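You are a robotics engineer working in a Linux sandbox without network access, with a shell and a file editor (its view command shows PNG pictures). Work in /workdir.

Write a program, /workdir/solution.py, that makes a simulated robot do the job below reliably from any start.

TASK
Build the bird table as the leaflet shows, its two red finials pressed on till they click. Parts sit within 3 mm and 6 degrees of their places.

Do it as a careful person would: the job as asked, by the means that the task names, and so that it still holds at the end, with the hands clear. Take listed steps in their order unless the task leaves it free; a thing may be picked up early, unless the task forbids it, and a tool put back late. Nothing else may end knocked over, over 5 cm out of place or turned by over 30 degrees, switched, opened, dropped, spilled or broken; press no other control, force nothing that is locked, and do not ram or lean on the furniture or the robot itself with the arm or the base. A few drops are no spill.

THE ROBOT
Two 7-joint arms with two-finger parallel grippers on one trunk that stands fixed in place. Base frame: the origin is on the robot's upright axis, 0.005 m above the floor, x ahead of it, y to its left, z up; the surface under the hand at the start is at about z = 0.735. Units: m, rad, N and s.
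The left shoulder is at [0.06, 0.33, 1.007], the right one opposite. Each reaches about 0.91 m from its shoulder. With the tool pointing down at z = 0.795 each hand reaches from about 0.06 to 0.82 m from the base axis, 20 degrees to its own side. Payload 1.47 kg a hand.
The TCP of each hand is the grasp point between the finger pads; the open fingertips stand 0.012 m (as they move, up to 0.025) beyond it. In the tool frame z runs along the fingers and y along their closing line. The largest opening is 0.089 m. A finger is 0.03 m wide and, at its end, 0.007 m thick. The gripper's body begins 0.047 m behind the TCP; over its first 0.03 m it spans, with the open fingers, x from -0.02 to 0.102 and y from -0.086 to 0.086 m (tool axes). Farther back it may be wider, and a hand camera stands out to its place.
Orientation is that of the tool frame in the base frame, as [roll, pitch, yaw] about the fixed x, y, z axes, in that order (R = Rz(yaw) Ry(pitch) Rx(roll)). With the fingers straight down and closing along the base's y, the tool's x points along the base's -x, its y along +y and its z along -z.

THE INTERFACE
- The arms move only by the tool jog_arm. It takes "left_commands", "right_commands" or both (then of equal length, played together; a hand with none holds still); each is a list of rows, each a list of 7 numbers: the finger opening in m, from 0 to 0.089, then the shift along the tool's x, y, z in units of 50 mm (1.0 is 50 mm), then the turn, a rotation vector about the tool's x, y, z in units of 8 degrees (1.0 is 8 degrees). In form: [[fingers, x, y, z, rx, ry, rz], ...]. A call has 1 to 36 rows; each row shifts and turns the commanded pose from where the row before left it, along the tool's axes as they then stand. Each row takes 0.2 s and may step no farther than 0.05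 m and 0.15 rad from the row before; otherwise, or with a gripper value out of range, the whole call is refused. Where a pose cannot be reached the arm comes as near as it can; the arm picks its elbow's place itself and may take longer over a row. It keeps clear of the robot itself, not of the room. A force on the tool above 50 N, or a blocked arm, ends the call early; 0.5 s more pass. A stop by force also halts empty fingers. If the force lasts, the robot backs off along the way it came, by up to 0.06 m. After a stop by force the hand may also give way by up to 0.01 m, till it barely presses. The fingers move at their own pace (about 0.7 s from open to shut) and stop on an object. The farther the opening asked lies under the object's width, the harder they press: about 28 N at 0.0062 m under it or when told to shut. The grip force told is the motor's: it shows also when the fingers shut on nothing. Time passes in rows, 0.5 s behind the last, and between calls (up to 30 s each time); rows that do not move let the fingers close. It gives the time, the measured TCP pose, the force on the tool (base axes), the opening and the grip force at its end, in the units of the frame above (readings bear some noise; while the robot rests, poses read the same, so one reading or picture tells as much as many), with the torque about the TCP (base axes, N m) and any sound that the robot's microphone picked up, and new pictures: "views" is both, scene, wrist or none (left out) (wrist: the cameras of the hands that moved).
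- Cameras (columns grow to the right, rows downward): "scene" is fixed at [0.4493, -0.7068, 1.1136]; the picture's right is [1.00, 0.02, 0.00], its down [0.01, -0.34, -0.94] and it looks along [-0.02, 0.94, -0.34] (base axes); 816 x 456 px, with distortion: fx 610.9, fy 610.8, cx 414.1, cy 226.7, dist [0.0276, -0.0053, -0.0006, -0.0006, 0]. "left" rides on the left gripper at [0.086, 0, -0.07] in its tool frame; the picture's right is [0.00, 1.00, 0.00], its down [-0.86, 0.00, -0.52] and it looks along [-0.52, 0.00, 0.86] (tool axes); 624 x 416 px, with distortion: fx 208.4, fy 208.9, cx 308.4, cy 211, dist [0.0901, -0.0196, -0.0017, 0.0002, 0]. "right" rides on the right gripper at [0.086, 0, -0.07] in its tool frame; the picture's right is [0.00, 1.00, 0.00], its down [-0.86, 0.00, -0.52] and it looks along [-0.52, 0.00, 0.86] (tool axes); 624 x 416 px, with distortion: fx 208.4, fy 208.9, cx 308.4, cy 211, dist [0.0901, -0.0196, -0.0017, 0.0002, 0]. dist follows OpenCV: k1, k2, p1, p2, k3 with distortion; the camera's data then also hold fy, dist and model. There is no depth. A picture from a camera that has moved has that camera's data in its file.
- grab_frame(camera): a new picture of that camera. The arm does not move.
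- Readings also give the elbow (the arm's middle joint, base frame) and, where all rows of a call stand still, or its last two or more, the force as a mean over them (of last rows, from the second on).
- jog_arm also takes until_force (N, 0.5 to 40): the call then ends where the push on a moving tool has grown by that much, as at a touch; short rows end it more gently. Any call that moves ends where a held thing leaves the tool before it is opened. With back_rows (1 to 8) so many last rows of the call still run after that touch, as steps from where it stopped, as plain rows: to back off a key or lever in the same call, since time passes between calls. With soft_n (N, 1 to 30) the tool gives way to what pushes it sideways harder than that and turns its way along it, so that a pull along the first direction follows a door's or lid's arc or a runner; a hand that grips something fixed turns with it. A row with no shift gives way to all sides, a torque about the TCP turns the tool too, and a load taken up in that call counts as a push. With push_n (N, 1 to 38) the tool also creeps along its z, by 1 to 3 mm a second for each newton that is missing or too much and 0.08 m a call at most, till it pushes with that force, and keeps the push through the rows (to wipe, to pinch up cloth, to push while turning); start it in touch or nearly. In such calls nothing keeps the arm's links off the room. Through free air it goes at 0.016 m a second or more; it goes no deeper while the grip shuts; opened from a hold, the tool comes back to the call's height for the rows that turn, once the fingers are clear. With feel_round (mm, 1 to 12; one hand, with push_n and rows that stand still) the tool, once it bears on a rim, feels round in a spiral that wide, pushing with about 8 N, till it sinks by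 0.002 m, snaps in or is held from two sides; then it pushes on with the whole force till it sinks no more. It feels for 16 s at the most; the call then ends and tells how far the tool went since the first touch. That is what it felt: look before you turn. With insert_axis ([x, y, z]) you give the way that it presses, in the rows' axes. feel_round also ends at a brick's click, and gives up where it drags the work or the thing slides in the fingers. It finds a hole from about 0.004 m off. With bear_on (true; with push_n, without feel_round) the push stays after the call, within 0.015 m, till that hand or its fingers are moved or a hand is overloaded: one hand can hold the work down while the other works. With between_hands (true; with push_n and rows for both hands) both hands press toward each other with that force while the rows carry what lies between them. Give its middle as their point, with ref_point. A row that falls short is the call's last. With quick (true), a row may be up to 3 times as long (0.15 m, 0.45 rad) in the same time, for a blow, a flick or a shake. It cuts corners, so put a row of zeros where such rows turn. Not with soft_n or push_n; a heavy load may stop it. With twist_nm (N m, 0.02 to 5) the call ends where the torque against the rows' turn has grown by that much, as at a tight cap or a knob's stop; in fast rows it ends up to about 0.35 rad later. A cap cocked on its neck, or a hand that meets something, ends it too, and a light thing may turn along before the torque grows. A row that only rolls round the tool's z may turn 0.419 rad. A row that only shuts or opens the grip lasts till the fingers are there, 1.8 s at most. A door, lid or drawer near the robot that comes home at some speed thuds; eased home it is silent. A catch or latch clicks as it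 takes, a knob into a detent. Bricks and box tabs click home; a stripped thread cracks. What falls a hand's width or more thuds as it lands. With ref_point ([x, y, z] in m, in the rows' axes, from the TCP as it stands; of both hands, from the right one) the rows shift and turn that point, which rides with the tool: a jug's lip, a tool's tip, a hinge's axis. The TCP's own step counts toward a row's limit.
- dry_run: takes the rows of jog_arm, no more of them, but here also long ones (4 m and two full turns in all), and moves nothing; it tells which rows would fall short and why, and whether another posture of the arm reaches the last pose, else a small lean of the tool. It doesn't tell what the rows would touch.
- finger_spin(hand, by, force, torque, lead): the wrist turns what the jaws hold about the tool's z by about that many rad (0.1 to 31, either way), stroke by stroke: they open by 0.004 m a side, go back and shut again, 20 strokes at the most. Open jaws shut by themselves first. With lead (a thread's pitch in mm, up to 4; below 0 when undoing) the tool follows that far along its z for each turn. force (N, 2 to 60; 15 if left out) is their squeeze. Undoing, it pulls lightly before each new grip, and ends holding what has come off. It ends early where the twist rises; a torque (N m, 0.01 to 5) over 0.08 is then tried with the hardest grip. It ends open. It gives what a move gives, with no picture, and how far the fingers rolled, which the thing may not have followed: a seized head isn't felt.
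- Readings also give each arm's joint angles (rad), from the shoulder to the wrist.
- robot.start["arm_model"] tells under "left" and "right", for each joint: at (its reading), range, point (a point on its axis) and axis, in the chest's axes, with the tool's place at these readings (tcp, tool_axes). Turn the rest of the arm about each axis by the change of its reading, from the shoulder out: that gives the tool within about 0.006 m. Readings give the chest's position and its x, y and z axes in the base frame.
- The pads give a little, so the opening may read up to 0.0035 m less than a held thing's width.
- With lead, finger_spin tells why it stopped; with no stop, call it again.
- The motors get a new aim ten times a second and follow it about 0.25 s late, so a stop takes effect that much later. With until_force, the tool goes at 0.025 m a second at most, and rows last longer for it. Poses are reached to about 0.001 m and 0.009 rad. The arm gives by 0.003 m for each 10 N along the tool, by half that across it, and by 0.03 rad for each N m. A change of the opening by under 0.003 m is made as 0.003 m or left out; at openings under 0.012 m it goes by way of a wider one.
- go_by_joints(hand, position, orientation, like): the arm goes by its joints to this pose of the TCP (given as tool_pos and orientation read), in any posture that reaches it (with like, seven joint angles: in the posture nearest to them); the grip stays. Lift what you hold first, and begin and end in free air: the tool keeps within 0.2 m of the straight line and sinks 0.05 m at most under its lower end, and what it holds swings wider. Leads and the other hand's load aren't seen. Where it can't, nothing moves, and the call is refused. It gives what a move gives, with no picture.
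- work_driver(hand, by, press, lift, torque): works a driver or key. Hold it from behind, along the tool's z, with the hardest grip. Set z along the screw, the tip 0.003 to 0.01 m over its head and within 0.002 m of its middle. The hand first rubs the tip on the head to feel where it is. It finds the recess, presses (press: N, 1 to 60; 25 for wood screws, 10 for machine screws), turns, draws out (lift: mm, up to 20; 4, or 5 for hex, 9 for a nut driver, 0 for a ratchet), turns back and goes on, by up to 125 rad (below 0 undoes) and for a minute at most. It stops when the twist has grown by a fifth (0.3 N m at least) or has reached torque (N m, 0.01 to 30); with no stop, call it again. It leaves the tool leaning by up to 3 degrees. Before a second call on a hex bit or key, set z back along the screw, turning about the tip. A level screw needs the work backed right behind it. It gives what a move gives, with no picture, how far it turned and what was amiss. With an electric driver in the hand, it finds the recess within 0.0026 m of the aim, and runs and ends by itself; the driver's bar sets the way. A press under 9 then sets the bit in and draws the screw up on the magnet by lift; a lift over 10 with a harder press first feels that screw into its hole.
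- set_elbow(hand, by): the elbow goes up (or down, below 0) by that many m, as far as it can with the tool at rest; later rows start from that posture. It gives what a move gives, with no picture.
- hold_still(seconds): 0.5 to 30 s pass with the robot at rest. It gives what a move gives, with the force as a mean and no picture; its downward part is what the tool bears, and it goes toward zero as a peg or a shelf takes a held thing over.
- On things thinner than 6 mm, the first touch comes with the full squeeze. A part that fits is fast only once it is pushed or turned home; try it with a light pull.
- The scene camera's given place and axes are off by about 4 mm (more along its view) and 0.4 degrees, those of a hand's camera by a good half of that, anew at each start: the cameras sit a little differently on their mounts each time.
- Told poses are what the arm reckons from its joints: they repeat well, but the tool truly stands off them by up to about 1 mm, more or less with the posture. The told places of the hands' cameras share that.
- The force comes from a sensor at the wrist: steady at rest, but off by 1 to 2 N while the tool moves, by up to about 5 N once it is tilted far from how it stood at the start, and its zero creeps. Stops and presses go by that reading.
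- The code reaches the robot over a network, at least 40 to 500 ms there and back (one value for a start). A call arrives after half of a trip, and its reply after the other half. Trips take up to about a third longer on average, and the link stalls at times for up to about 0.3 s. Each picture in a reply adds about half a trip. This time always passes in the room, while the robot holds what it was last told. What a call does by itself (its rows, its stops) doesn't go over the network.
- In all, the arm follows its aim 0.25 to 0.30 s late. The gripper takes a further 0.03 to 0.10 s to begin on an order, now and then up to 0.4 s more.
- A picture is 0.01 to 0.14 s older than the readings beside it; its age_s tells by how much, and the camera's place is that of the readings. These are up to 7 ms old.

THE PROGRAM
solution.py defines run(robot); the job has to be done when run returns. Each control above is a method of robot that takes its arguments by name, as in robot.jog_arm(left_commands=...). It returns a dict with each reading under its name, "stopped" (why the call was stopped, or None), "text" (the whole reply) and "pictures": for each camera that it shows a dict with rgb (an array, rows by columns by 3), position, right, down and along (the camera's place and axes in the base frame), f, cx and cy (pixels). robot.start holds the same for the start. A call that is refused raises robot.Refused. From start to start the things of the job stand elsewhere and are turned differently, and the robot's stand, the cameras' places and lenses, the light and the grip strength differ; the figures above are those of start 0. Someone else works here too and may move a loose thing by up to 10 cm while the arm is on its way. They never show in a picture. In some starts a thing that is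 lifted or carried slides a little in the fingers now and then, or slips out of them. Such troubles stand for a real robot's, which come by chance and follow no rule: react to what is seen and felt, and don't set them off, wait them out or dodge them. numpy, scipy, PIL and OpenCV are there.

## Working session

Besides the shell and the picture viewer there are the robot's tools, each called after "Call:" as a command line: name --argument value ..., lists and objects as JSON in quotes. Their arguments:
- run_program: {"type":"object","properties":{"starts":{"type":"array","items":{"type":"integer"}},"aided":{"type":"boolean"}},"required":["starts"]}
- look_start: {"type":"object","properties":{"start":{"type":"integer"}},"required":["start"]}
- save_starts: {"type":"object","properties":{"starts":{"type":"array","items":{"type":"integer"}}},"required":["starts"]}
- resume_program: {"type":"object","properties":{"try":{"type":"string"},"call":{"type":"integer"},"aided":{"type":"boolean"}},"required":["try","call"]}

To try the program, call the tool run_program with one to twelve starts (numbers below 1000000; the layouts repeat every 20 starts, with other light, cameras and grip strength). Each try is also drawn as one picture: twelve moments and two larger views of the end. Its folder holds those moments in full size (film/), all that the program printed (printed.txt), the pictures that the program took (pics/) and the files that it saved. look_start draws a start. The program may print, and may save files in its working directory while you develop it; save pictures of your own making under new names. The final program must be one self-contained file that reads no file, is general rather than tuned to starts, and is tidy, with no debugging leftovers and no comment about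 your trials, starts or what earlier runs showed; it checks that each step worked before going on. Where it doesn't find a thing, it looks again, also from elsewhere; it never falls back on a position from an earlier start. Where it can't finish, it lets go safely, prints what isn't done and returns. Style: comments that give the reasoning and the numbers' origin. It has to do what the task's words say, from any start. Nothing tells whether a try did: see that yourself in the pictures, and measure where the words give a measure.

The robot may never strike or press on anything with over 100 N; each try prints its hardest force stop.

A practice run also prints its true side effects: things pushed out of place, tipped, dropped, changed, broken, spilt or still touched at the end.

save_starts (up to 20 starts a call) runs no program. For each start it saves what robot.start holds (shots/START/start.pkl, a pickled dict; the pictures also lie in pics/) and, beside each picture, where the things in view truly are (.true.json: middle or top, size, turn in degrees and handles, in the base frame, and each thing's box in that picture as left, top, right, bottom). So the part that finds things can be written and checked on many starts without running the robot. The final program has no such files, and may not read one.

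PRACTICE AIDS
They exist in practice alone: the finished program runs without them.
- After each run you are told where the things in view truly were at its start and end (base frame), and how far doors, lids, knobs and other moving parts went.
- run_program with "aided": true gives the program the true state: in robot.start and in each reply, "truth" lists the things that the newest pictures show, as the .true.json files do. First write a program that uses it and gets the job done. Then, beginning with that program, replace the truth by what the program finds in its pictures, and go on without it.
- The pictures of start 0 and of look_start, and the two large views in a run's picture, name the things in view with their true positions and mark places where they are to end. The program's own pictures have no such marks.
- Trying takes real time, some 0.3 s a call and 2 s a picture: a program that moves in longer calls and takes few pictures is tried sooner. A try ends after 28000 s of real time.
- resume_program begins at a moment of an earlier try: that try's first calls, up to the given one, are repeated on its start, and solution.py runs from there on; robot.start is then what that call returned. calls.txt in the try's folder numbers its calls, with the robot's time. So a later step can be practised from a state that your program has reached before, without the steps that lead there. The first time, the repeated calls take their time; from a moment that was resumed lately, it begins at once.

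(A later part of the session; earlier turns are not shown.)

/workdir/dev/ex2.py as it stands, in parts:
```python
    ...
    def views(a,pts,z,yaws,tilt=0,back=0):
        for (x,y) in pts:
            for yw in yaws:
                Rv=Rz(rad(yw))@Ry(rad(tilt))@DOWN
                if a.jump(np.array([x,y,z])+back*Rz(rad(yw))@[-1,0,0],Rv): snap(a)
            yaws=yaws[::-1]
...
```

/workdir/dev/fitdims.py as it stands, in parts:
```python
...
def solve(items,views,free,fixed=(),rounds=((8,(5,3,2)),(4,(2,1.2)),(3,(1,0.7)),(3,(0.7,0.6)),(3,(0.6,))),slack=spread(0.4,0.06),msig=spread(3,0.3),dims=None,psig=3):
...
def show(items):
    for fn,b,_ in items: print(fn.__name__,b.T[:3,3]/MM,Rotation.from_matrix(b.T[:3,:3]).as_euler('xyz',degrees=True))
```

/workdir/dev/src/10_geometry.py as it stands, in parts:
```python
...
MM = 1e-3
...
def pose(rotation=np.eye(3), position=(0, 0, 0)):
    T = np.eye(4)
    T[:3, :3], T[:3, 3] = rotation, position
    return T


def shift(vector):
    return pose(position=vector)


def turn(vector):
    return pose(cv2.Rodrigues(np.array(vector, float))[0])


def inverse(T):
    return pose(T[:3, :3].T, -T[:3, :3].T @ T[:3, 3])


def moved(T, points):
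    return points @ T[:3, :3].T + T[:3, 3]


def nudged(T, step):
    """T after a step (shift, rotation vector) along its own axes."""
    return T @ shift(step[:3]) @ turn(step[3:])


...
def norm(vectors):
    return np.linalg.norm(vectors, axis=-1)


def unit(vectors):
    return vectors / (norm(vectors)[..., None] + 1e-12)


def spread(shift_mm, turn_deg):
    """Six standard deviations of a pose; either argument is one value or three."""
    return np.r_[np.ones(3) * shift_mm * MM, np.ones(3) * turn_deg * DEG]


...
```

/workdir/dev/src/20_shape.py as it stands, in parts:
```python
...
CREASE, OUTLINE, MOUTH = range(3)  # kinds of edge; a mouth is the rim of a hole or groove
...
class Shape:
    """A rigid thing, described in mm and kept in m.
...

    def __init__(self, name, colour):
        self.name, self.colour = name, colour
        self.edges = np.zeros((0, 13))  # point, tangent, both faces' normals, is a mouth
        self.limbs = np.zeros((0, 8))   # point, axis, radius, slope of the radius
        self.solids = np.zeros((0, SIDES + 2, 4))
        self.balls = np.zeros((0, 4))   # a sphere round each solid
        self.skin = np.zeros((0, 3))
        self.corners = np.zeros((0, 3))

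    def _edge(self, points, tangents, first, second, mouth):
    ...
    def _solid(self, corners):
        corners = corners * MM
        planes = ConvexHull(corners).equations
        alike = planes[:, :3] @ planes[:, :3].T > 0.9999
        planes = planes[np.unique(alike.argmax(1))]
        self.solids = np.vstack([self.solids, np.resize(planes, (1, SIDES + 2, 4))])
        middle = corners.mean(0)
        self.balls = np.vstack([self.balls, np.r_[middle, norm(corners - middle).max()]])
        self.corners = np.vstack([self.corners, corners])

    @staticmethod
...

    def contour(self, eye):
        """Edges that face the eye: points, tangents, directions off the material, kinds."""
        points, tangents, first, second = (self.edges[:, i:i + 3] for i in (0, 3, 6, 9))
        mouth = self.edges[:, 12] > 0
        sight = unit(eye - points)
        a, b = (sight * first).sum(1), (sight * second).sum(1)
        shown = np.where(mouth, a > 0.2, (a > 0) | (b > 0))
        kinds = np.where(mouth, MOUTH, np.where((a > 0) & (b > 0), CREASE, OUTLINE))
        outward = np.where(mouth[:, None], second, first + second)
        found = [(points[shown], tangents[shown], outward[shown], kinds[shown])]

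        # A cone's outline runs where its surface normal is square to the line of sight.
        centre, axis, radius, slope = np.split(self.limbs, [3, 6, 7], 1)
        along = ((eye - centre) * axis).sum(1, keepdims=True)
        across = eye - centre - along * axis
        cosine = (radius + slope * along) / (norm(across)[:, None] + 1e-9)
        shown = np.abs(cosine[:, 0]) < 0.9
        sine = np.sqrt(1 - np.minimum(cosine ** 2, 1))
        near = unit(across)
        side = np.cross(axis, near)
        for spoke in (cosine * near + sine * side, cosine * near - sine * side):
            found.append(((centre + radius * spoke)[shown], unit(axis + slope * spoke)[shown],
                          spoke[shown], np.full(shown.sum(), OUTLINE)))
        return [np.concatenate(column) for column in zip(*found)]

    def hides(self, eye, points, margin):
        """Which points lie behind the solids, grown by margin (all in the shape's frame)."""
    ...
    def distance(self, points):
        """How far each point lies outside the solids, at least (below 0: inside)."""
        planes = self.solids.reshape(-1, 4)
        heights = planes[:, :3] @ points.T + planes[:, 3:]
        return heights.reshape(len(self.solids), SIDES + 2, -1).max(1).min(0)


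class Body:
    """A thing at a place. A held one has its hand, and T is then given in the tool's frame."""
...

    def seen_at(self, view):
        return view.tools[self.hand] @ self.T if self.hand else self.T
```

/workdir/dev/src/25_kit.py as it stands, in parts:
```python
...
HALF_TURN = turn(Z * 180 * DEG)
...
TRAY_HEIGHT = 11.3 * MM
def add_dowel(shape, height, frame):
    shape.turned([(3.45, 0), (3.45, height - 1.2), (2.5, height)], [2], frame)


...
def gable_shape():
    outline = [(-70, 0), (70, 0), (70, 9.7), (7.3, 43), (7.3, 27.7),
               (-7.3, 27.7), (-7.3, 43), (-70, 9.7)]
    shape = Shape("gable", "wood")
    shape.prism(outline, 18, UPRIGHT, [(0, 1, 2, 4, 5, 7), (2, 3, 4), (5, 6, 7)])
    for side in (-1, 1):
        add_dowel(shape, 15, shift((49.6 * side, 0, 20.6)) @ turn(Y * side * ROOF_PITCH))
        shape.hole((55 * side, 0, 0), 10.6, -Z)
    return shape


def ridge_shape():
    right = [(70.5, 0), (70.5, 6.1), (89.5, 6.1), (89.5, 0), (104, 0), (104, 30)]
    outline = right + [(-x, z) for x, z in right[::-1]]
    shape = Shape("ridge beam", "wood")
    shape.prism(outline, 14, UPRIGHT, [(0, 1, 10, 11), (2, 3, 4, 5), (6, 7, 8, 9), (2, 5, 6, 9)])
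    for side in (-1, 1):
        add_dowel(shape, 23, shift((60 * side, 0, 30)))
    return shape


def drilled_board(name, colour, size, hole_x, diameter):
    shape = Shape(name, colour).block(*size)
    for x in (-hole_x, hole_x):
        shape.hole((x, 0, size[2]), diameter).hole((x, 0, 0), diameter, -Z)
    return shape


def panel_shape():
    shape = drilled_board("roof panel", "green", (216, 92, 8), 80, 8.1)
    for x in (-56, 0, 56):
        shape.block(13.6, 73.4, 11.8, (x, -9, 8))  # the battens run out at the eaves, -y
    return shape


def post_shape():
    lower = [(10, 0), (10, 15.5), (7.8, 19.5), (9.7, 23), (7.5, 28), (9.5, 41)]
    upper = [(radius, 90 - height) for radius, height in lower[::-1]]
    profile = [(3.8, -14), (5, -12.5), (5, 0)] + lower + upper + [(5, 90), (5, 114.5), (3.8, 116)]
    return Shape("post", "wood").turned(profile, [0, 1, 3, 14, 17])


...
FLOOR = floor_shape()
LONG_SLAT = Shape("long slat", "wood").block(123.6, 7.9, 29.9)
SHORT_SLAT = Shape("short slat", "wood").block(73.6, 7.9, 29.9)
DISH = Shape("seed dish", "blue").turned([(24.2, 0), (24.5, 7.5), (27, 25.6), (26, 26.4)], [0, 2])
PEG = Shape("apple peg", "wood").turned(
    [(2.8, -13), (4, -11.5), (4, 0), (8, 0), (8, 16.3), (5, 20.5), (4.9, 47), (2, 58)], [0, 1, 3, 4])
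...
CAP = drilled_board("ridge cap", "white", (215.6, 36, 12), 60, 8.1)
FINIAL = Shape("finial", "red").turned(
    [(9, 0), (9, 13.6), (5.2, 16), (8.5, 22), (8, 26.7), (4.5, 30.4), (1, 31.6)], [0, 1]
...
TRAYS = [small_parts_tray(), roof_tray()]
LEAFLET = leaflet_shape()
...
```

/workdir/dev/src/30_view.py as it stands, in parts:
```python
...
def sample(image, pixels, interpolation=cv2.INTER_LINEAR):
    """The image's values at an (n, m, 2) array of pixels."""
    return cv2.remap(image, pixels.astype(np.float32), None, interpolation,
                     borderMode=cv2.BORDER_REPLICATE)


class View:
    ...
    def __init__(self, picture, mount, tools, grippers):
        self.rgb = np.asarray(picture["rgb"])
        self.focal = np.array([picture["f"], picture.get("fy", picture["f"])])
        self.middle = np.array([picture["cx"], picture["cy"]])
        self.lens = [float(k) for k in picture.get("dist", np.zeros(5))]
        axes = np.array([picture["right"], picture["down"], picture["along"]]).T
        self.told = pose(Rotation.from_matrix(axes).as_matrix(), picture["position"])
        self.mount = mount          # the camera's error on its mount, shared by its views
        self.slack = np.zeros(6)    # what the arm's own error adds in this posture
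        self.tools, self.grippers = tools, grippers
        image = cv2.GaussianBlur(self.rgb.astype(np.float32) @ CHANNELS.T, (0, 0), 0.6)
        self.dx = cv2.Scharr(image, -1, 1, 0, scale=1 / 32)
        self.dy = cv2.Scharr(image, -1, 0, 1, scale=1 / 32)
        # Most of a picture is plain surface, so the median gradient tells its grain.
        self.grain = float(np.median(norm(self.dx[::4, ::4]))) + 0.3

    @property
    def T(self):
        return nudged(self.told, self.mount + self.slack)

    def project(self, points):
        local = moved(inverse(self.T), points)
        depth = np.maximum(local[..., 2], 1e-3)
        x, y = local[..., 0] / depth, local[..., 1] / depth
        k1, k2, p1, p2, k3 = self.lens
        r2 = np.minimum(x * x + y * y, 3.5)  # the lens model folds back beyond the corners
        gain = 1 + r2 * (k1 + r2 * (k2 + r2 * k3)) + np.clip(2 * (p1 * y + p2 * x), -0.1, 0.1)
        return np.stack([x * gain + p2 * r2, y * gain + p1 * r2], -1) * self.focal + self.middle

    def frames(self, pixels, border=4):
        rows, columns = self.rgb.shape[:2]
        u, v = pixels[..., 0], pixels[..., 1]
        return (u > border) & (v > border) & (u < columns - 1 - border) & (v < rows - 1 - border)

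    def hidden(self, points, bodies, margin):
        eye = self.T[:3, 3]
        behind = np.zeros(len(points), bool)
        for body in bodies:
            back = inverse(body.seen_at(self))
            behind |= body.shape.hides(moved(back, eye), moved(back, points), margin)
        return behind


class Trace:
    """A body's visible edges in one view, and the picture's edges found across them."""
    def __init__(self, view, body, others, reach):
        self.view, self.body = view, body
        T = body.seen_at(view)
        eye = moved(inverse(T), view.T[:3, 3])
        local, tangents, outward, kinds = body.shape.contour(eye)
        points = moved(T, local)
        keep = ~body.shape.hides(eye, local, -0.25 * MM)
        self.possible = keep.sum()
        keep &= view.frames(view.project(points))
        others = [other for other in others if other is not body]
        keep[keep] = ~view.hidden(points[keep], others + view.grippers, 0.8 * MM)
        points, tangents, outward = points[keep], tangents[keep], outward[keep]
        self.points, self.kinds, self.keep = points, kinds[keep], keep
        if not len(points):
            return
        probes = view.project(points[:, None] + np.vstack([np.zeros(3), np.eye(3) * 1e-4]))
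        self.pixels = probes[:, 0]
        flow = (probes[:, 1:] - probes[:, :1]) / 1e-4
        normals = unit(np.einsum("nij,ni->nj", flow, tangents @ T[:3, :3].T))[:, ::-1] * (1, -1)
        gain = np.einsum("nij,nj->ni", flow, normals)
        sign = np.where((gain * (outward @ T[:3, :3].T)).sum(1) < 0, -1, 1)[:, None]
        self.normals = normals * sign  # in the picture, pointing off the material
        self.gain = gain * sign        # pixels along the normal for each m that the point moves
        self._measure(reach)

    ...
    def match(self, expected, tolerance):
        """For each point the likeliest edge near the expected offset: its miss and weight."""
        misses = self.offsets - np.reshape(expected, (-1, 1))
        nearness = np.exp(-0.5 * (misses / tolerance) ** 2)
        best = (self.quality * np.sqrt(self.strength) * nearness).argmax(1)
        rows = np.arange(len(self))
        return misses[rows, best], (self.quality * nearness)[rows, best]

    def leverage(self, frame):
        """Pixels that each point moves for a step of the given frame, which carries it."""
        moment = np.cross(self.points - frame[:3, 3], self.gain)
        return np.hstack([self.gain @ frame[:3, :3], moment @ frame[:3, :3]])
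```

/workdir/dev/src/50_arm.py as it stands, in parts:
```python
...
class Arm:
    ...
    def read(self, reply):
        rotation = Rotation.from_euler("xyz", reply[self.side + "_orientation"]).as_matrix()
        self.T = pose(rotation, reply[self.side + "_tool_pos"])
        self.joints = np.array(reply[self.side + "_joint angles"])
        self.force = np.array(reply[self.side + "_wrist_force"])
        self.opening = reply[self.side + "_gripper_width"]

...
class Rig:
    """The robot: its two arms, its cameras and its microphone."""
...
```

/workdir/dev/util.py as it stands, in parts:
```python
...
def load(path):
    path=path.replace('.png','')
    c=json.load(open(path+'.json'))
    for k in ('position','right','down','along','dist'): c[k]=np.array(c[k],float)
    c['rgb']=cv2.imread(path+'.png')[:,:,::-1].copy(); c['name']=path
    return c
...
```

```bash
cd /workdir/dev
cat > src/35_fit.py <<'EOF'
class Freedom:
    """Bodies that may move as one in a fit, by sigma along the axes of frame."""

    def __init__(self, bodies, sigma, frame=None):
        self.bodies, self.sigma = bodies, sigma
        self.frame = shift(bodies[0].centre) if frame is None else frame
        self.step = np.zeros(6)
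        self.origins = [inverse(self.frame) @ body.T for body in bodies]

    def apply(self):
        for body, origin in zip(self.bodies, self.origins):
            body.T = nudged(self.frame, self.step) @ origin


EDGE_NOISE = 0.6  # px; single points scatter by 0.25, but those along one edge err together


def fit(views, freedoms, scenery, reach=6, calibrate=False):
    """Move bodies until their edges lie on the pictures' edges, from up to reach px away.

    With calibrate, the errors of the cameras' mounts and of the arms' poses are fitted too.
    """
    unknowns = {id(free.step): (free.step, free.sigma) for free in freedoms}
    for view in views if calibrate else []:
        unknowns[id(view.mount)] = (view.mount, spread(3, 0.3))
        unknowns[id(view.slack)] = (view.slack, spread(0.3, 0.05))
    columns = {key: np.arange(6) + 6 * i for i, key in enumerate(unknowns)}
    stiffness = np.concatenate([sigma for _, sigma in unknowns.values()]) ** -2.0
    tolerance = reach * 0.6
    while tolerance > 0.45:
        equations = []
        for view, free in itertools.product(views, freedoms):
            for body in free.bodies:
                trace = Trace(view, body, scenery, max(2, round(tolerance / 0.6)))
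                if not len(trace):
                    continue
                frame = body.seen_at(view) @ inverse(body.T) @ nudged(free.frame, free.step)
                J, keys = trace.leverage(frame), [free.step]
                if calibrate:
                    camera = -trace.leverage(view.T)
                    J = np.hstack([J, camera, camera * (body.hand is None)])
                    keys += [view.mount, view.slack]
                equations.append((trace, J, np.concatenate([columns[id(key)] for key in keys])))
        so_far = np.concatenate([value for value, _ in unknowns.values()])
        change = np.zeros(len(so_far))
        for _ in range(3):
            H, g = np.diag(stiffness), -stiffness * so_far
            for trace, J, index in equations:
                expected = J @ change[index]
                miss, weight = trace.match(expected, max(tolerance, 0.7))
                weighted = J.T * weight / EDGE_NOISE ** 2
                H[np.ix_(index, index)] += weighted @ J
                g[index] += weighted @ (miss + expected)
            change = np.linalg.solve(H, g)
            tolerance *= 0.8
        for key, (value, _) in unknowns.items():
            value += change[columns[key]]
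        for free in freedoms:
            free.apply()


def has_colour(rgb, colour):
    """Generous tests, as the light, the cameras and the paint all vary."""
    r, g, b = np.moveaxis(rgb + 4.0, -1, 0)
    if colour == "red":
        return (r > 1.75 * g) & (r > 1.5 * b)
    if colour == "blue":
        return b > 1.35 * r
    if colour == "green":
        return (g > 1.08 * r) & (g > b)
    if colour == "white":
        return (r < 1.4 * b) & (r > 0.85 * b) & (g > 110)
    if colour == "wood":
        return (r > 1.08 * b) & (r > g)
    return r < 1.25 * b


def support(views, body, scenery):
    """How well the pictures bear a body out (0 to 1), and how many views' worth of it they show."""
    agreed = asked = shown = 0.0
    for view in views:
        trace = Trace(view, body, scenery, 2)
        if len(trace) < 6:
            continue
        weight = trace.match(0, 1.0)[1]
        inside = sample(view.rgb, (trace.pixels - 2 * trace.normals)[None])[0]
        weight *= np.where(has_colour(inside, body.shape.colour), 1, 0.3)
        # Two faces that meet in a crease are often lit alike, so a missing crease says little.
        counts = np.where(trace.kinds == CREASE, 0.3, 1)
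        agreed += weight @ counts
        asked += counts.sum()
        shown += len(trace) / trace.possible
    return agreed / (asked + 2), shown


EOF
cat > src/40_search.py <<'EOF'
# ----------------------------------------------------------------------------
# Finding things anywhere on the table
# ----------------------------------------------------------------------------

class Edgels:
    """A view's edge pixels: each is a ray, and a plane through it in which the edge must lie."""

    def __init__(self, view):
        edges = cv2.Canny((view.dx * 16).astype(np.int16), (view.dy * 16).astype(np.int16),
                          24 * view.grain, 48 * view.grain, L2gradient=True)
        rows, columns = np.nonzero(edges)
        dx, dy = view.dx[rows, columns], view.dy[rows, columns]
        angle = 0.5 * np.arctan2(2 * (dx * dy).sum(1), (dx * dx - dy * dy).sum(1))
        across = np.c_[np.cos(angle), np.sin(angle)]
        pixels = np.c_[columns, rows].astype(float)
        energy = (dx * dx + dy * dy).sum(1)
        self.eye, self.range = view.T[:3, 3], view.range
        self.rays = view.rays(pixels)
        self.planes = unit(np.cross(self.rays, view.rays(pixels + across[:, ::-1] * (1, -1))))
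        self.quality = 250 * energy / (energy + (4 * view.grain) ** 2)
        self.quality[view.hidden(self.eye + 0.15 * self.rays, view.grippers, 1 * MM)] = 0
        self.sides = sample(view.rgb, np.array([pixels + 2 * across, pixels - 2 * across]))


class Sweep:
    """Scores every place and turn of a shape over a patch of the table.

    For one height and one direction, the edge pixels that could belong to such an edge are cast
    onto a map of the patch, from all views. A pose's score is then a sum of shifted maps.
    """

    LAYER = TRAY_HEIGHT / 4

    def __init__(self, views, shape, low, high, pitch):
        self.views, self.shape, self.pitch = views, shape, pitch
        self.rim = int(shape.radius / pitch) + 2
        self.origin = np.array(low[:2]) - self.rim * pitch
        self.size = (np.subtract(high[:2], low[:2]) / pitch).astype(int) + 1
        self.tinted = [has_colour(view.edgels.sides, shape.colour).any(0) for view in views]
        self.maps = {}

    def edge_map(self, key):
        if key not in self.maps:
            height, direction, radius = key[0] * self.LAYER, unit(np.array(key[1:4])), key[4] * MM
            total = np.zeros(self.size + 2 * self.rim, np.uint16)
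            for view, tinted in zip(self.views, self.tinted):
                edgels = view.edgels
                chosen = tinted & (np.abs(edgels.planes @ direction) < 0.25)
                rays, planes = edgels.rays[chosen], edgels.planes[chosen]
                aside = np.cross(direction, rays)
                starts = edgels.eye + radius * unit(aside)  # from a round outline to its axis
                run = (height - starts[:, 2]) / np.minimum(rays[:, 2], -1e-3)
                cells = ((starts + rays * run[:, None])[:, :2] - self.origin) / self.pitch
                cells = np.rint(cells).astype(int)
                good = (np.abs(planes @ direction) < 0.28 * norm(aside)) & (run < edgels.range)
                good &= np.all((cells >= 0) & (cells < total.shape), 1)
                marks = np.zeros(total.shape, np.uint8)
                marks[tuple(cells[good].T)] = edgels.quality[chosen][good] / 3
                total += marks + 2 * cv2.dilate(marks, None)
            self.maps[key] = total // 4
        return self.maps[key]

    def coverage(self, height):
        """How many of the views show each place."""
        axes = [(np.arange(0, n, 5) + self.rim + 2) * self.pitch for n in self.size]
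        grid = np.stack(np.meshgrid(*axes, [height], indexing="ij"), -1)[:, :, 0]
        points = grid.reshape(-1, 3) + np.r_[self.origin, 0]
        count = sum(view.shows(points) for view in self.views).reshape(grid.shape[:2])
        width = self.rim // 5 * 2 + 1
        count = cv2.blur(count.astype(np.float32), (width, width))
        return cv2.resize(count, (int(self.size[1]), int(self.size[0])))

    def guesses(self, rest, level, count):
        """The best (score, pose) pairs for the shape lying on one face at one height."""
        shape = self.shape
        lying = rest @ shift(-shape.centre)
        lying[2, 3] += level - moved(lying, shape.skin)[:, 2].min()
        points, directions, radii = shape.seen_from_above(rest[2, :3])
        sweep = shape.yaw_period(rest[2, :3])
        yaws = np.linspace(0, sweep, int(sweep / min(2 * self.pitch / shape.radius, 0.2)) + 1, False)
        best = np.zeros(self.size, np.uint16)
        best_yaw = np.zeros(self.size)
        for yaw in yaws:
            T = turn(Z * yaw) @ lying
            places, ways = moved(T, points), directions @ T[:3, :3].T
            ways *= np.where(ways @ (1, 0.01, 0.001) < 0, -1, 1)[:, None]
            keys = np.rint(np.c_[places[:, 2] / self.LAYER, ways * 4, radii / MM]).astype(int)
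            cells = np.rint(places[:, :2] / self.pitch).astype(int) + self.rim
            score = np.zeros_like(best)
            for key, (i, j) in zip(keys.tolist(), cells.tolist()):
                score += self.edge_map(tuple(key))[i:i + len(best), j:j + best.shape[1]]
            best_yaw[score > best] = yaw
            best = np.maximum(best, score)
        seen = self.coverage(moved(lying, shape.centre)[2])
        score = best / (62.5 * len(points) * (np.maximum(seen, 1) + 0.7))
        peaks = np.argwhere((score == cv2.dilate(score, np.ones((5, 5)))) & (score > 0))
        peaks = peaks[np.argsort(-score[tuple(peaks.T)])[:count]]
        return [(score[i, j], shift(np.r_[self.origin + (self.rim + np.r_[i, j]) * self.pitch, 0])
                 @ turn(Z * best_yaw[i, j]) @ lying) for i, j in peaks]


def overlap(a, b, depth=2.5 * MM):
    """Whether two bodies would take up the same room."""
    if norm(a.centre - b.centre) > a.shape.radius + b.shape.radius:
        return False
    return any(one.shape.distance(moved(inverse(one.T) @ other.T, other.shape.bulk)).min() < -depth
               for one, other in ((a, b), (b, a)))


def candidates(views, shape, patch, rests, levels, scenery, count, pitch=2 * MM):
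    """Up to count fitted (support, body) pairs within patch, best first, clear of the scenery."""
    sweep = Sweep(views, shape, *patch, pitch)
    guesses = [guess for rest in rests for level in levels
               for guess in sweep.guesses(rest, level, 20 * count)]
    found, tried = [], []
    for _, T in sorted(guesses, key=lambda guess: -guess[0]):
        body = Body(shape, T)
        if (any(shape.apart(T, other) < 4 * pitch for other in tried)
                or any(overlap(body, other) for other in scenery)):
            continue
        # Many things look much the same either way round, so both ways are tried.
        turned = shift(body.centre) @ HALF_TURN @ shift(-body.centre) @ T
        for start in [T] + [turned] * int(shape.apart(T, turned) > 4 * pitch):
            body = Body(shape, start)
            fit(views, [Freedom([body], spread((4, 4, 2), (2, 2, 5)))], scenery, reach=5)
            score, shown = support(views, body, scenery)
            if shown > 0.4:
                found.append((score, body))
        tried.append(T)
        if len(tried) == count:
            break
    return sorted(found, key=lambda pair: -pair[0])


EOF
python3 - <<'EOF'
import re
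p='src/20_shape.py'; s=open(p).read()
s=s.replace('''    def __init__(self, name, colour):
        self.name, self.colour = name, colour
''','''    def __init__(self, name, colour, flips=(), is_round=False):
        self.name, self.colour = name, colour
        self.flips = flips              # axes about which half a turn leaves it the same
        self.is_round = is_round        # any turn about z leaves it the same
''')
s=s.replace("        self.corners = np.zeros((0, 3))\n","        self.bulk = np.zeros((0, 3))    # points well inside the solids\n")
s=s.replace("        self.corners = np.vstack([self.corners, corners])\n","""        inner = np.linspace(middle, corners[::len(corners) // 8 | 1], 4, False)
        self.bulk = np.vstack([self.bulk, inner.reshape(-1, 3)])
""")
s=s.replace('''    def contour(self, eye):''','''    @functools.cached_property
    def centre(self):
        return (self.skin.min(0) + self.skin.max(0)) / 2

    @functools.cached_property
    def radius(self):
        return norm(self.skin - self.centre).max()

    @functools.cached_property
    def twins(self):
        """The moves that bring the shape back onto itself (but for the spin of a round one)."""
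        return [pose()] + [shift(self.centre) @ turn(axis * np.pi) @ shift(-self.centre)
                           for axis in self.flips]

    def apart(self, A, B):
        """How far the shape's ends move from pose A to the nearest pose that looks like B."""
        ends = self.centre + self.radius * np.array([Z, -Z] if self.is_round else [X, -X, Z / 4])
        return min(norm(moved(A, ends) - moved(B @ twin, ends)).max() for twin in self.twins)

    def yaw_period(self, up):
        if self.is_round and abs(up[2]) > 0.9:
            return 0.0
        return np.pi if any(abs(axis @ up) > 0.9 for axis in self.flips) else 2 * np.pi

    def seen_from_above(self, up, count=72):
        """Points, directions and radii (0 for sharp ones) of edges that any high view shows."""
        points, tangents, first, second = (self.edges[:, i:i + 3] for i in (0, 3, 6, 9))
        shown = (first @ up > 0.3) | ((second @ up > 0.3) & (self.edges[:, 12] == 0))
        shown &= ~self.hides(up * 10, points, -0.25 * MM)
        rows = np.vstack([np.c_[points, tangents, np.zeros(len(points))][shown],
                          self.limbs[:, :7], self.limbs[:, :7] * (1, 1, 1, 1, 1, 1, -1)])
        rows = rows[np.linspace(0, len(rows) - 1, min(count, len(rows))).astype(int)]
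        return rows[:, :3], rows[:, 3:6], rows[:, 6]

    def contour(self, eye):''')
s=s.replace('''    def seen_at(self, view):''','''    @property
    def centre(self):
        return moved(self.T, self.shape.centre)

    def seen_at(self, view):''')
open(p,'w').write(s)
p='src/25_kit.py'; s=open(p).read()
s=s.replace('Shape("gable", "wood")','Shape("gable", "wood", [Z])').replace('Shape("ridge beam", "wood")','Shape("ridge beam", "wood", [Z])')
s=s.replace('def drilled_board(name, colour, size, hole_x, diameter):\n    shape = Shape(name, colour)','def drilled_board(name, colour, size, hole_x, diameter, flips=(X, Y, Z)):\n    shape = Shape(name, colour, flips)').replace('80, 8.1)','80, 8.1, flips=())')
s=s.replace('slat", "wood")','slat", "wood", [X, Y, Z])')
for n in ('"post", "wood"','"seed dish", "blue"','"apple peg", "wood"','"finial", "red"'): s=s.replace(n,n+', is_round=True')
s=s.replace('.turned([(24.2, 0)','.turned(\n    [(24.2, 0)')
open(p,'w').write(s)
p='src/30_view.py'; s=open(p).read()
s=s.replace('''    return cv2.remap(image, pixels.astype(np.float32), None, interpolation,
                     borderMode=cv2.BORDER_REPLICATE)
''','''    runs = np.array_split(pixels.astype(np.float32), pixels.shape[1] // 30000 + 1, 1)
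    return np.hstack([cv2.remap(image, run, None, interpolation, borderMode=cv2.BORDER_REPLICATE)
                      for run in runs])  # OpenCV takes under 32767 columns at a time
''')
s=s.replace('''        self.tools, self.grippers = tools, grippers
''','''        self.tools, self.grippers = tools, grippers
        self.range = 2.6 * MM * picture["f"]  # farther off, a slat is under 3 px wide
''')
s=s.replace('''    def frames(self''','''    def rays(self, pixels):
        flat = cv2.undistortPoints(((pixels - self.middle) / self.focal)[None], np.eye(3),
                                   np.array(self.lens)).reshape(-1, 2)
        return unit(np.c_[flat, np.ones(len(flat))]) @ self.T[:3, :3].T

    def frames(self''')
s=s.replace('''        for body in bodies:
            back = inverse(body.seen_at(self))
            behind |= body.shape.hides(moved(back, eye), moved(back, points), margin)
        return behind
''','''        rays = unit(points - eye)
        for body in bodies if len(points) else []:
            T = body.seen_at(self)
            towards = moved(T, body.shape.centre) - eye
            if towards @ towards - max((rays @ towards).max(), 0) ** 2 < body.shape.radius ** 2:
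                back = inverse(T)
                behind |= body.shape.hides(moved(back, eye), moved(back, points), margin)
        return behind

    def shows(self, points):
        shown = self.frames(self.project(points)) & (norm(points - self.told[:3, 3]) < self.range)
        shown[shown] = ~self.hidden(points[shown], self.grippers, 0.8 * MM)
        return shown

    @functools.cached_property
    def edgels(self):
        return Edgels(self)
''')
s=s.replace('''        keep &= view.frames(view.project(points))
        others = [other for other in others if other is not body]
        keep[keep] = ~view.hidden(points[keep], others + view.grippers, 0.8 * MM)
''','''        keep[keep] = view.shows(points[keep])
        # Sight lines end 4 mm early, so that what a body stands on does not hide its foot.
        ends = points[keep] + 4 * MM * unit(view.told[:3, 3] - points[keep])
        keep[keep] = ~view.hidden(ends, [other for other in others if other is not body], 0.8 * MM)
''')
open(p,'w').write(s)
EOF
cat > off.py <<'EOF'
# offline helpers: load sources, replay recordings
import glob,os,pickle,time,sys,json
for _f in sorted(glob.glob('/workdir/dev/src/*.py')): exec(compile(open(_f).read(),_f,'exec'))
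from util import save,sheet,label
np.set_printoptions(precision=2,suppress=True,linewidth=200)
def log(*a): print(*a)
def records(d):
    d=glob.glob('/workdir/runs/'+d)[0]; out=[]
    with open(d+'/rec.pkl','rb') as f:
        while True:
            try: out.append(pickle.load(f))
            except EOFError: break
    files={c:sorted(glob.glob(f'{d}/pics/*_{c}.png'),key=lambda p:int(os.path.basename(p).split('_')[0])) for c in('scene','left','right')}
    for n,k,o in out:
        if isinstance(o,dict):
            for c,p in o['pictures'].items(): p['file']=files[c].pop(0) if files[c] else None
    return out
def withrgb(o):
    o=dict(o); o['pictures']={c:{**p,'rgb':cv2.imread(p['file'])[:,:,::-1].copy()} for c,p in o['pictures'].items()}; return o
class Fake:
    class Refused(Exception): pass
    def __init__(s,recs): s.recs=recs; s.start=withrgb(recs[0][2]); s.n=0
def allviews(d):
    R=records(d); rig=Rig(Fake(R)); V=[]
    for i,(n,k,o) in enumerate(R):
        if not isinstance(o,dict): continue
        for a in rig.arms:
            if a.side+'_tool_pos' in o: a.read(o)
        for c in o['pictures']:
            v=rig.view(c,withrgb(o)); v.cam=c; v.n=i; V.append(v)
    return R,rig,V
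def draw(v,bodies,k=2,others=None):
    im=cv2.resize(v.rgb,None,fx=k,fy=k,interpolation=cv2.INTER_CUBIC)
    for b in bodies:
        t=Trace(v,b,bodies if others is None else others,3)
        if not len(t): continue
        e,w=t.match(0,1)
        for p,x in zip(t.pixels,w): cv2.circle(im,tuple(np.round(((p+.5)*k-.5)*16).astype(int).tolist()),12,(0,255,0) if x>0.4 else (255,0,255),-1,cv2.LINE_AA,4)
    return im
def desc(b): return f"{b.shape.name} {b.centre/MM} {Rotation.from_matrix(b.T[:3,:3]).as_euler('xyz',degrees=True)}"
EOF
cat > t1.py <<'EOF'
from off import *
for d in sys.argv[1:]:
    R,rig,V=allviews('00[67]_start'+d); tr=R[0][2]['truth']
    wide=[V[i] for i in (0,1,2,3,4,10,11)]
    t=time.time(); patch=((0.25,-0.55),(0.85,0.85))
    print('==',d,tr[0]['centre'],tr[0]['yaw'],[round(v.grain,1) for v in wide],[len(v.edgels.rays) for v in wide])
    C=candidates(wide,FLOOR,patch,[pose()],0.735+np.arange(-2,4)*TRAY_HEIGHT/2,[],3,3*MM)
    for s,b in C[:3]: print(round(s,2),desc(b))
    z=C[0][1].T[2,3]; print(time.time()-t)
    for sh in TRAYS+[LEAFLET]:
        C=candidates(wide,sh,patch if sh is not LEAFLET else((0.6,-0.4),(1.15,0.7)),[pose()],[z],[],2,4*MM)
        print([round(s,2) for s,b in C],desc(C[0][1]),round(time.time()-t,1))
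EOF
python3 t1.py 0 22 25 28
```

```text
== 0 [0.481, 0.227, 0.744] -39.0 [1.5, 1.2, 1.6, 1.3, 1.1, 1.8, 1.7] [46770, 32890, 32853, 27672, 23632, 30874, 27123]
0.79 floor [479.48 222.5  749.48] [  0.07   0.26 -38.55]
0.79 floor [479.65 226.57 747.89] [  0.16   0.38 -38.45]
0.78 floor [479.28 218.93 750.89] [ -0.01   0.15 -38.65]
2.624131679534912
[np.float64(0.46), np.float64(0.24), np.float64(0.15), np.float64(0.14)] tray of small parts [503.56 -85.06 752.72] [0.34 0.13 8.84] 3.3
[np.float64(0.46), np.float64(0.38), np.float64(0.25), np.float64(0.21)] tray of roof parts [416.53 541.33 754.51] [ 0.56  0.16 16.9 ] 3.9
[np.float64(0.57), np.float64(0.5), np.float64(0.14), np.float64(0.05)] leaflet [806.59 175.29 875.55] [ -0.05  -0.7  -80.14] 7.1
== 22 [0.54, 0.213, 0.741] -84.0 [1.6, 1.3, 1.1, 1.5, 1.4, 1.2, 1.3] [53941, 32035, 29723, 26816, 23688, 27095, 23572]
0.57 floor [551.43 208.77 740.24] [  0.35  -0.1  -83.41]
0.55 floor [544.75 217.75 744.02] [  0.02   0.16 -83.  ]
0.55 floor [557.72 200.1  736.69] [  0.63  -0.34 -83.71]
2.4891529083251953
[np.float64(0.25), np.float64(0.22), np.float64(0.22), np.float64(0.19)] tray of small parts [544.32 500.94 743.18] [ -1.21   0.54 179.75] 3.2
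[np.float64(0.41), np.float64(0.35), np.float64(0.29), np.float64(0.28)] tray of roof parts [537.99 503.24 748.18] [ 0.4   0.15 -1.12] 3.8
[np.float64(0.81), np.float64(0.72), np.float64(0.25), np.float64(0.2)] leaflet [887.69 225.17 862.13] [  0.2    0.34 -92.2 ] 6.4
== 25 [0.624, 0.32, 0.754] -9.0 [1.3, 1.5, 1.3, 1.4, 1.3, 1.3, 1.3] [53441, 36813, 31713, 28169, 29409, 30203, 26761]
0.62 floor [627.03 315.21 753.17] [ 0.15 -0.44 -8.84]
0.61 floor [623.9  319.81 755.41] [ 0.29 -0.32 -9.  ]
0.6 floor [620.68 324.55 757.7 ] [ 0.41 -0.2  -9.13]
2.493081569671631
[np.float64(0.24), np.float64(0.24), np.float64(0.22), np.float64(0.17)] tray of small parts [508.97 675.9  759.99] [  -1.18    0.46 -163.2 ] 3.2
[np.float64(0.48), np.float64(0.35), np.float64(0.33), np.float64(0.26)] tray of roof parts [518.99 642.8  758.97] [-0.15 -0.28 16.14] 3.7
[np.float64(0.79), np.float64(0.25), np.float64(0.12), np.float64(0.06)] leaflet [931.23 228.84 874.4 ] [  0.15   0.39 -87.45] 6.6
== 28 [0.655, 0.054, 0.742] 19.0 [1.6, 1.6, 1.2, 1.8, 1.7, 1.1, 1.1] [53228, 28274, 25491, 27549, 25153, 24846, 23505]
0.65 floor [659.13  47.45 738.57] [ 0.27 -0.1  18.54]
0.64 floor [659.76  42.96 736.52] [ 0.16  0.1  18.28]
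0.64 floor [658.43  52.08 740.68] [ 0.39 -0.29 18.74]
1.997297763824463
[np.float64(0.26), np.float64(0.22), np.float64(0.2), np.float64(0.18)] tray of small parts [673.04 368.19 742.8 ] [ -1.9    0.52 170.  ] 2.6
[np.float64(0.43), np.float64(0.38), np.float64(0.34), np.float64(0.32)] tray of roof parts [673.2  367.32 743.18] [ -1.24   0.57 -11.25] 3.2
[np.float64(0.59), np.float64(0.26), np.float64(0.16), np.float64(0.09)] leaflet [880.92 -45.8  860.27] [   0.21    0.87 -105.36] 5.9
```

```bash
cd /workdir; ls; ls dev dev/src; wc -l dev/src/*.py dev/*.py
```

```text
dev
pics
runs
shots
solution.py
start0
tmp
dev:
base0.py
ex1.py
ex2.py
ex3.py
ex4.py
fd1.py
fd2.py
fitdims.py
kin0.py
off.py
rec.py
src
t1.py
util.py

dev/src:
10_geometry.py
20_shape.py
25_kit.py
30_view.py
35_fit.py
40_search.py
50_arm.py
   71 dev/src/10_geometry.py
  213 dev/src/20_shape.py
  133 dev/src/25_kit.py
  144 dev/src/30_view.py
   95 dev/src/35_fit.py
  134 dev/src/40_search.py
  142 dev/src/50_arm.py
   44 dev/base0.py
   34 dev/ex1.py
   33 dev/ex2.py
   29 dev/ex3.py
   27 dev/ex4.py
   14 dev/fd1.py
   20 dev/fd2.py
  109 dev/fitdims.py
   46 dev/kin0.py
   40 dev/off.py
   31 dev/rec.py
   12 dev/t1.py
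   21 dev/util.py
 1392 total
```

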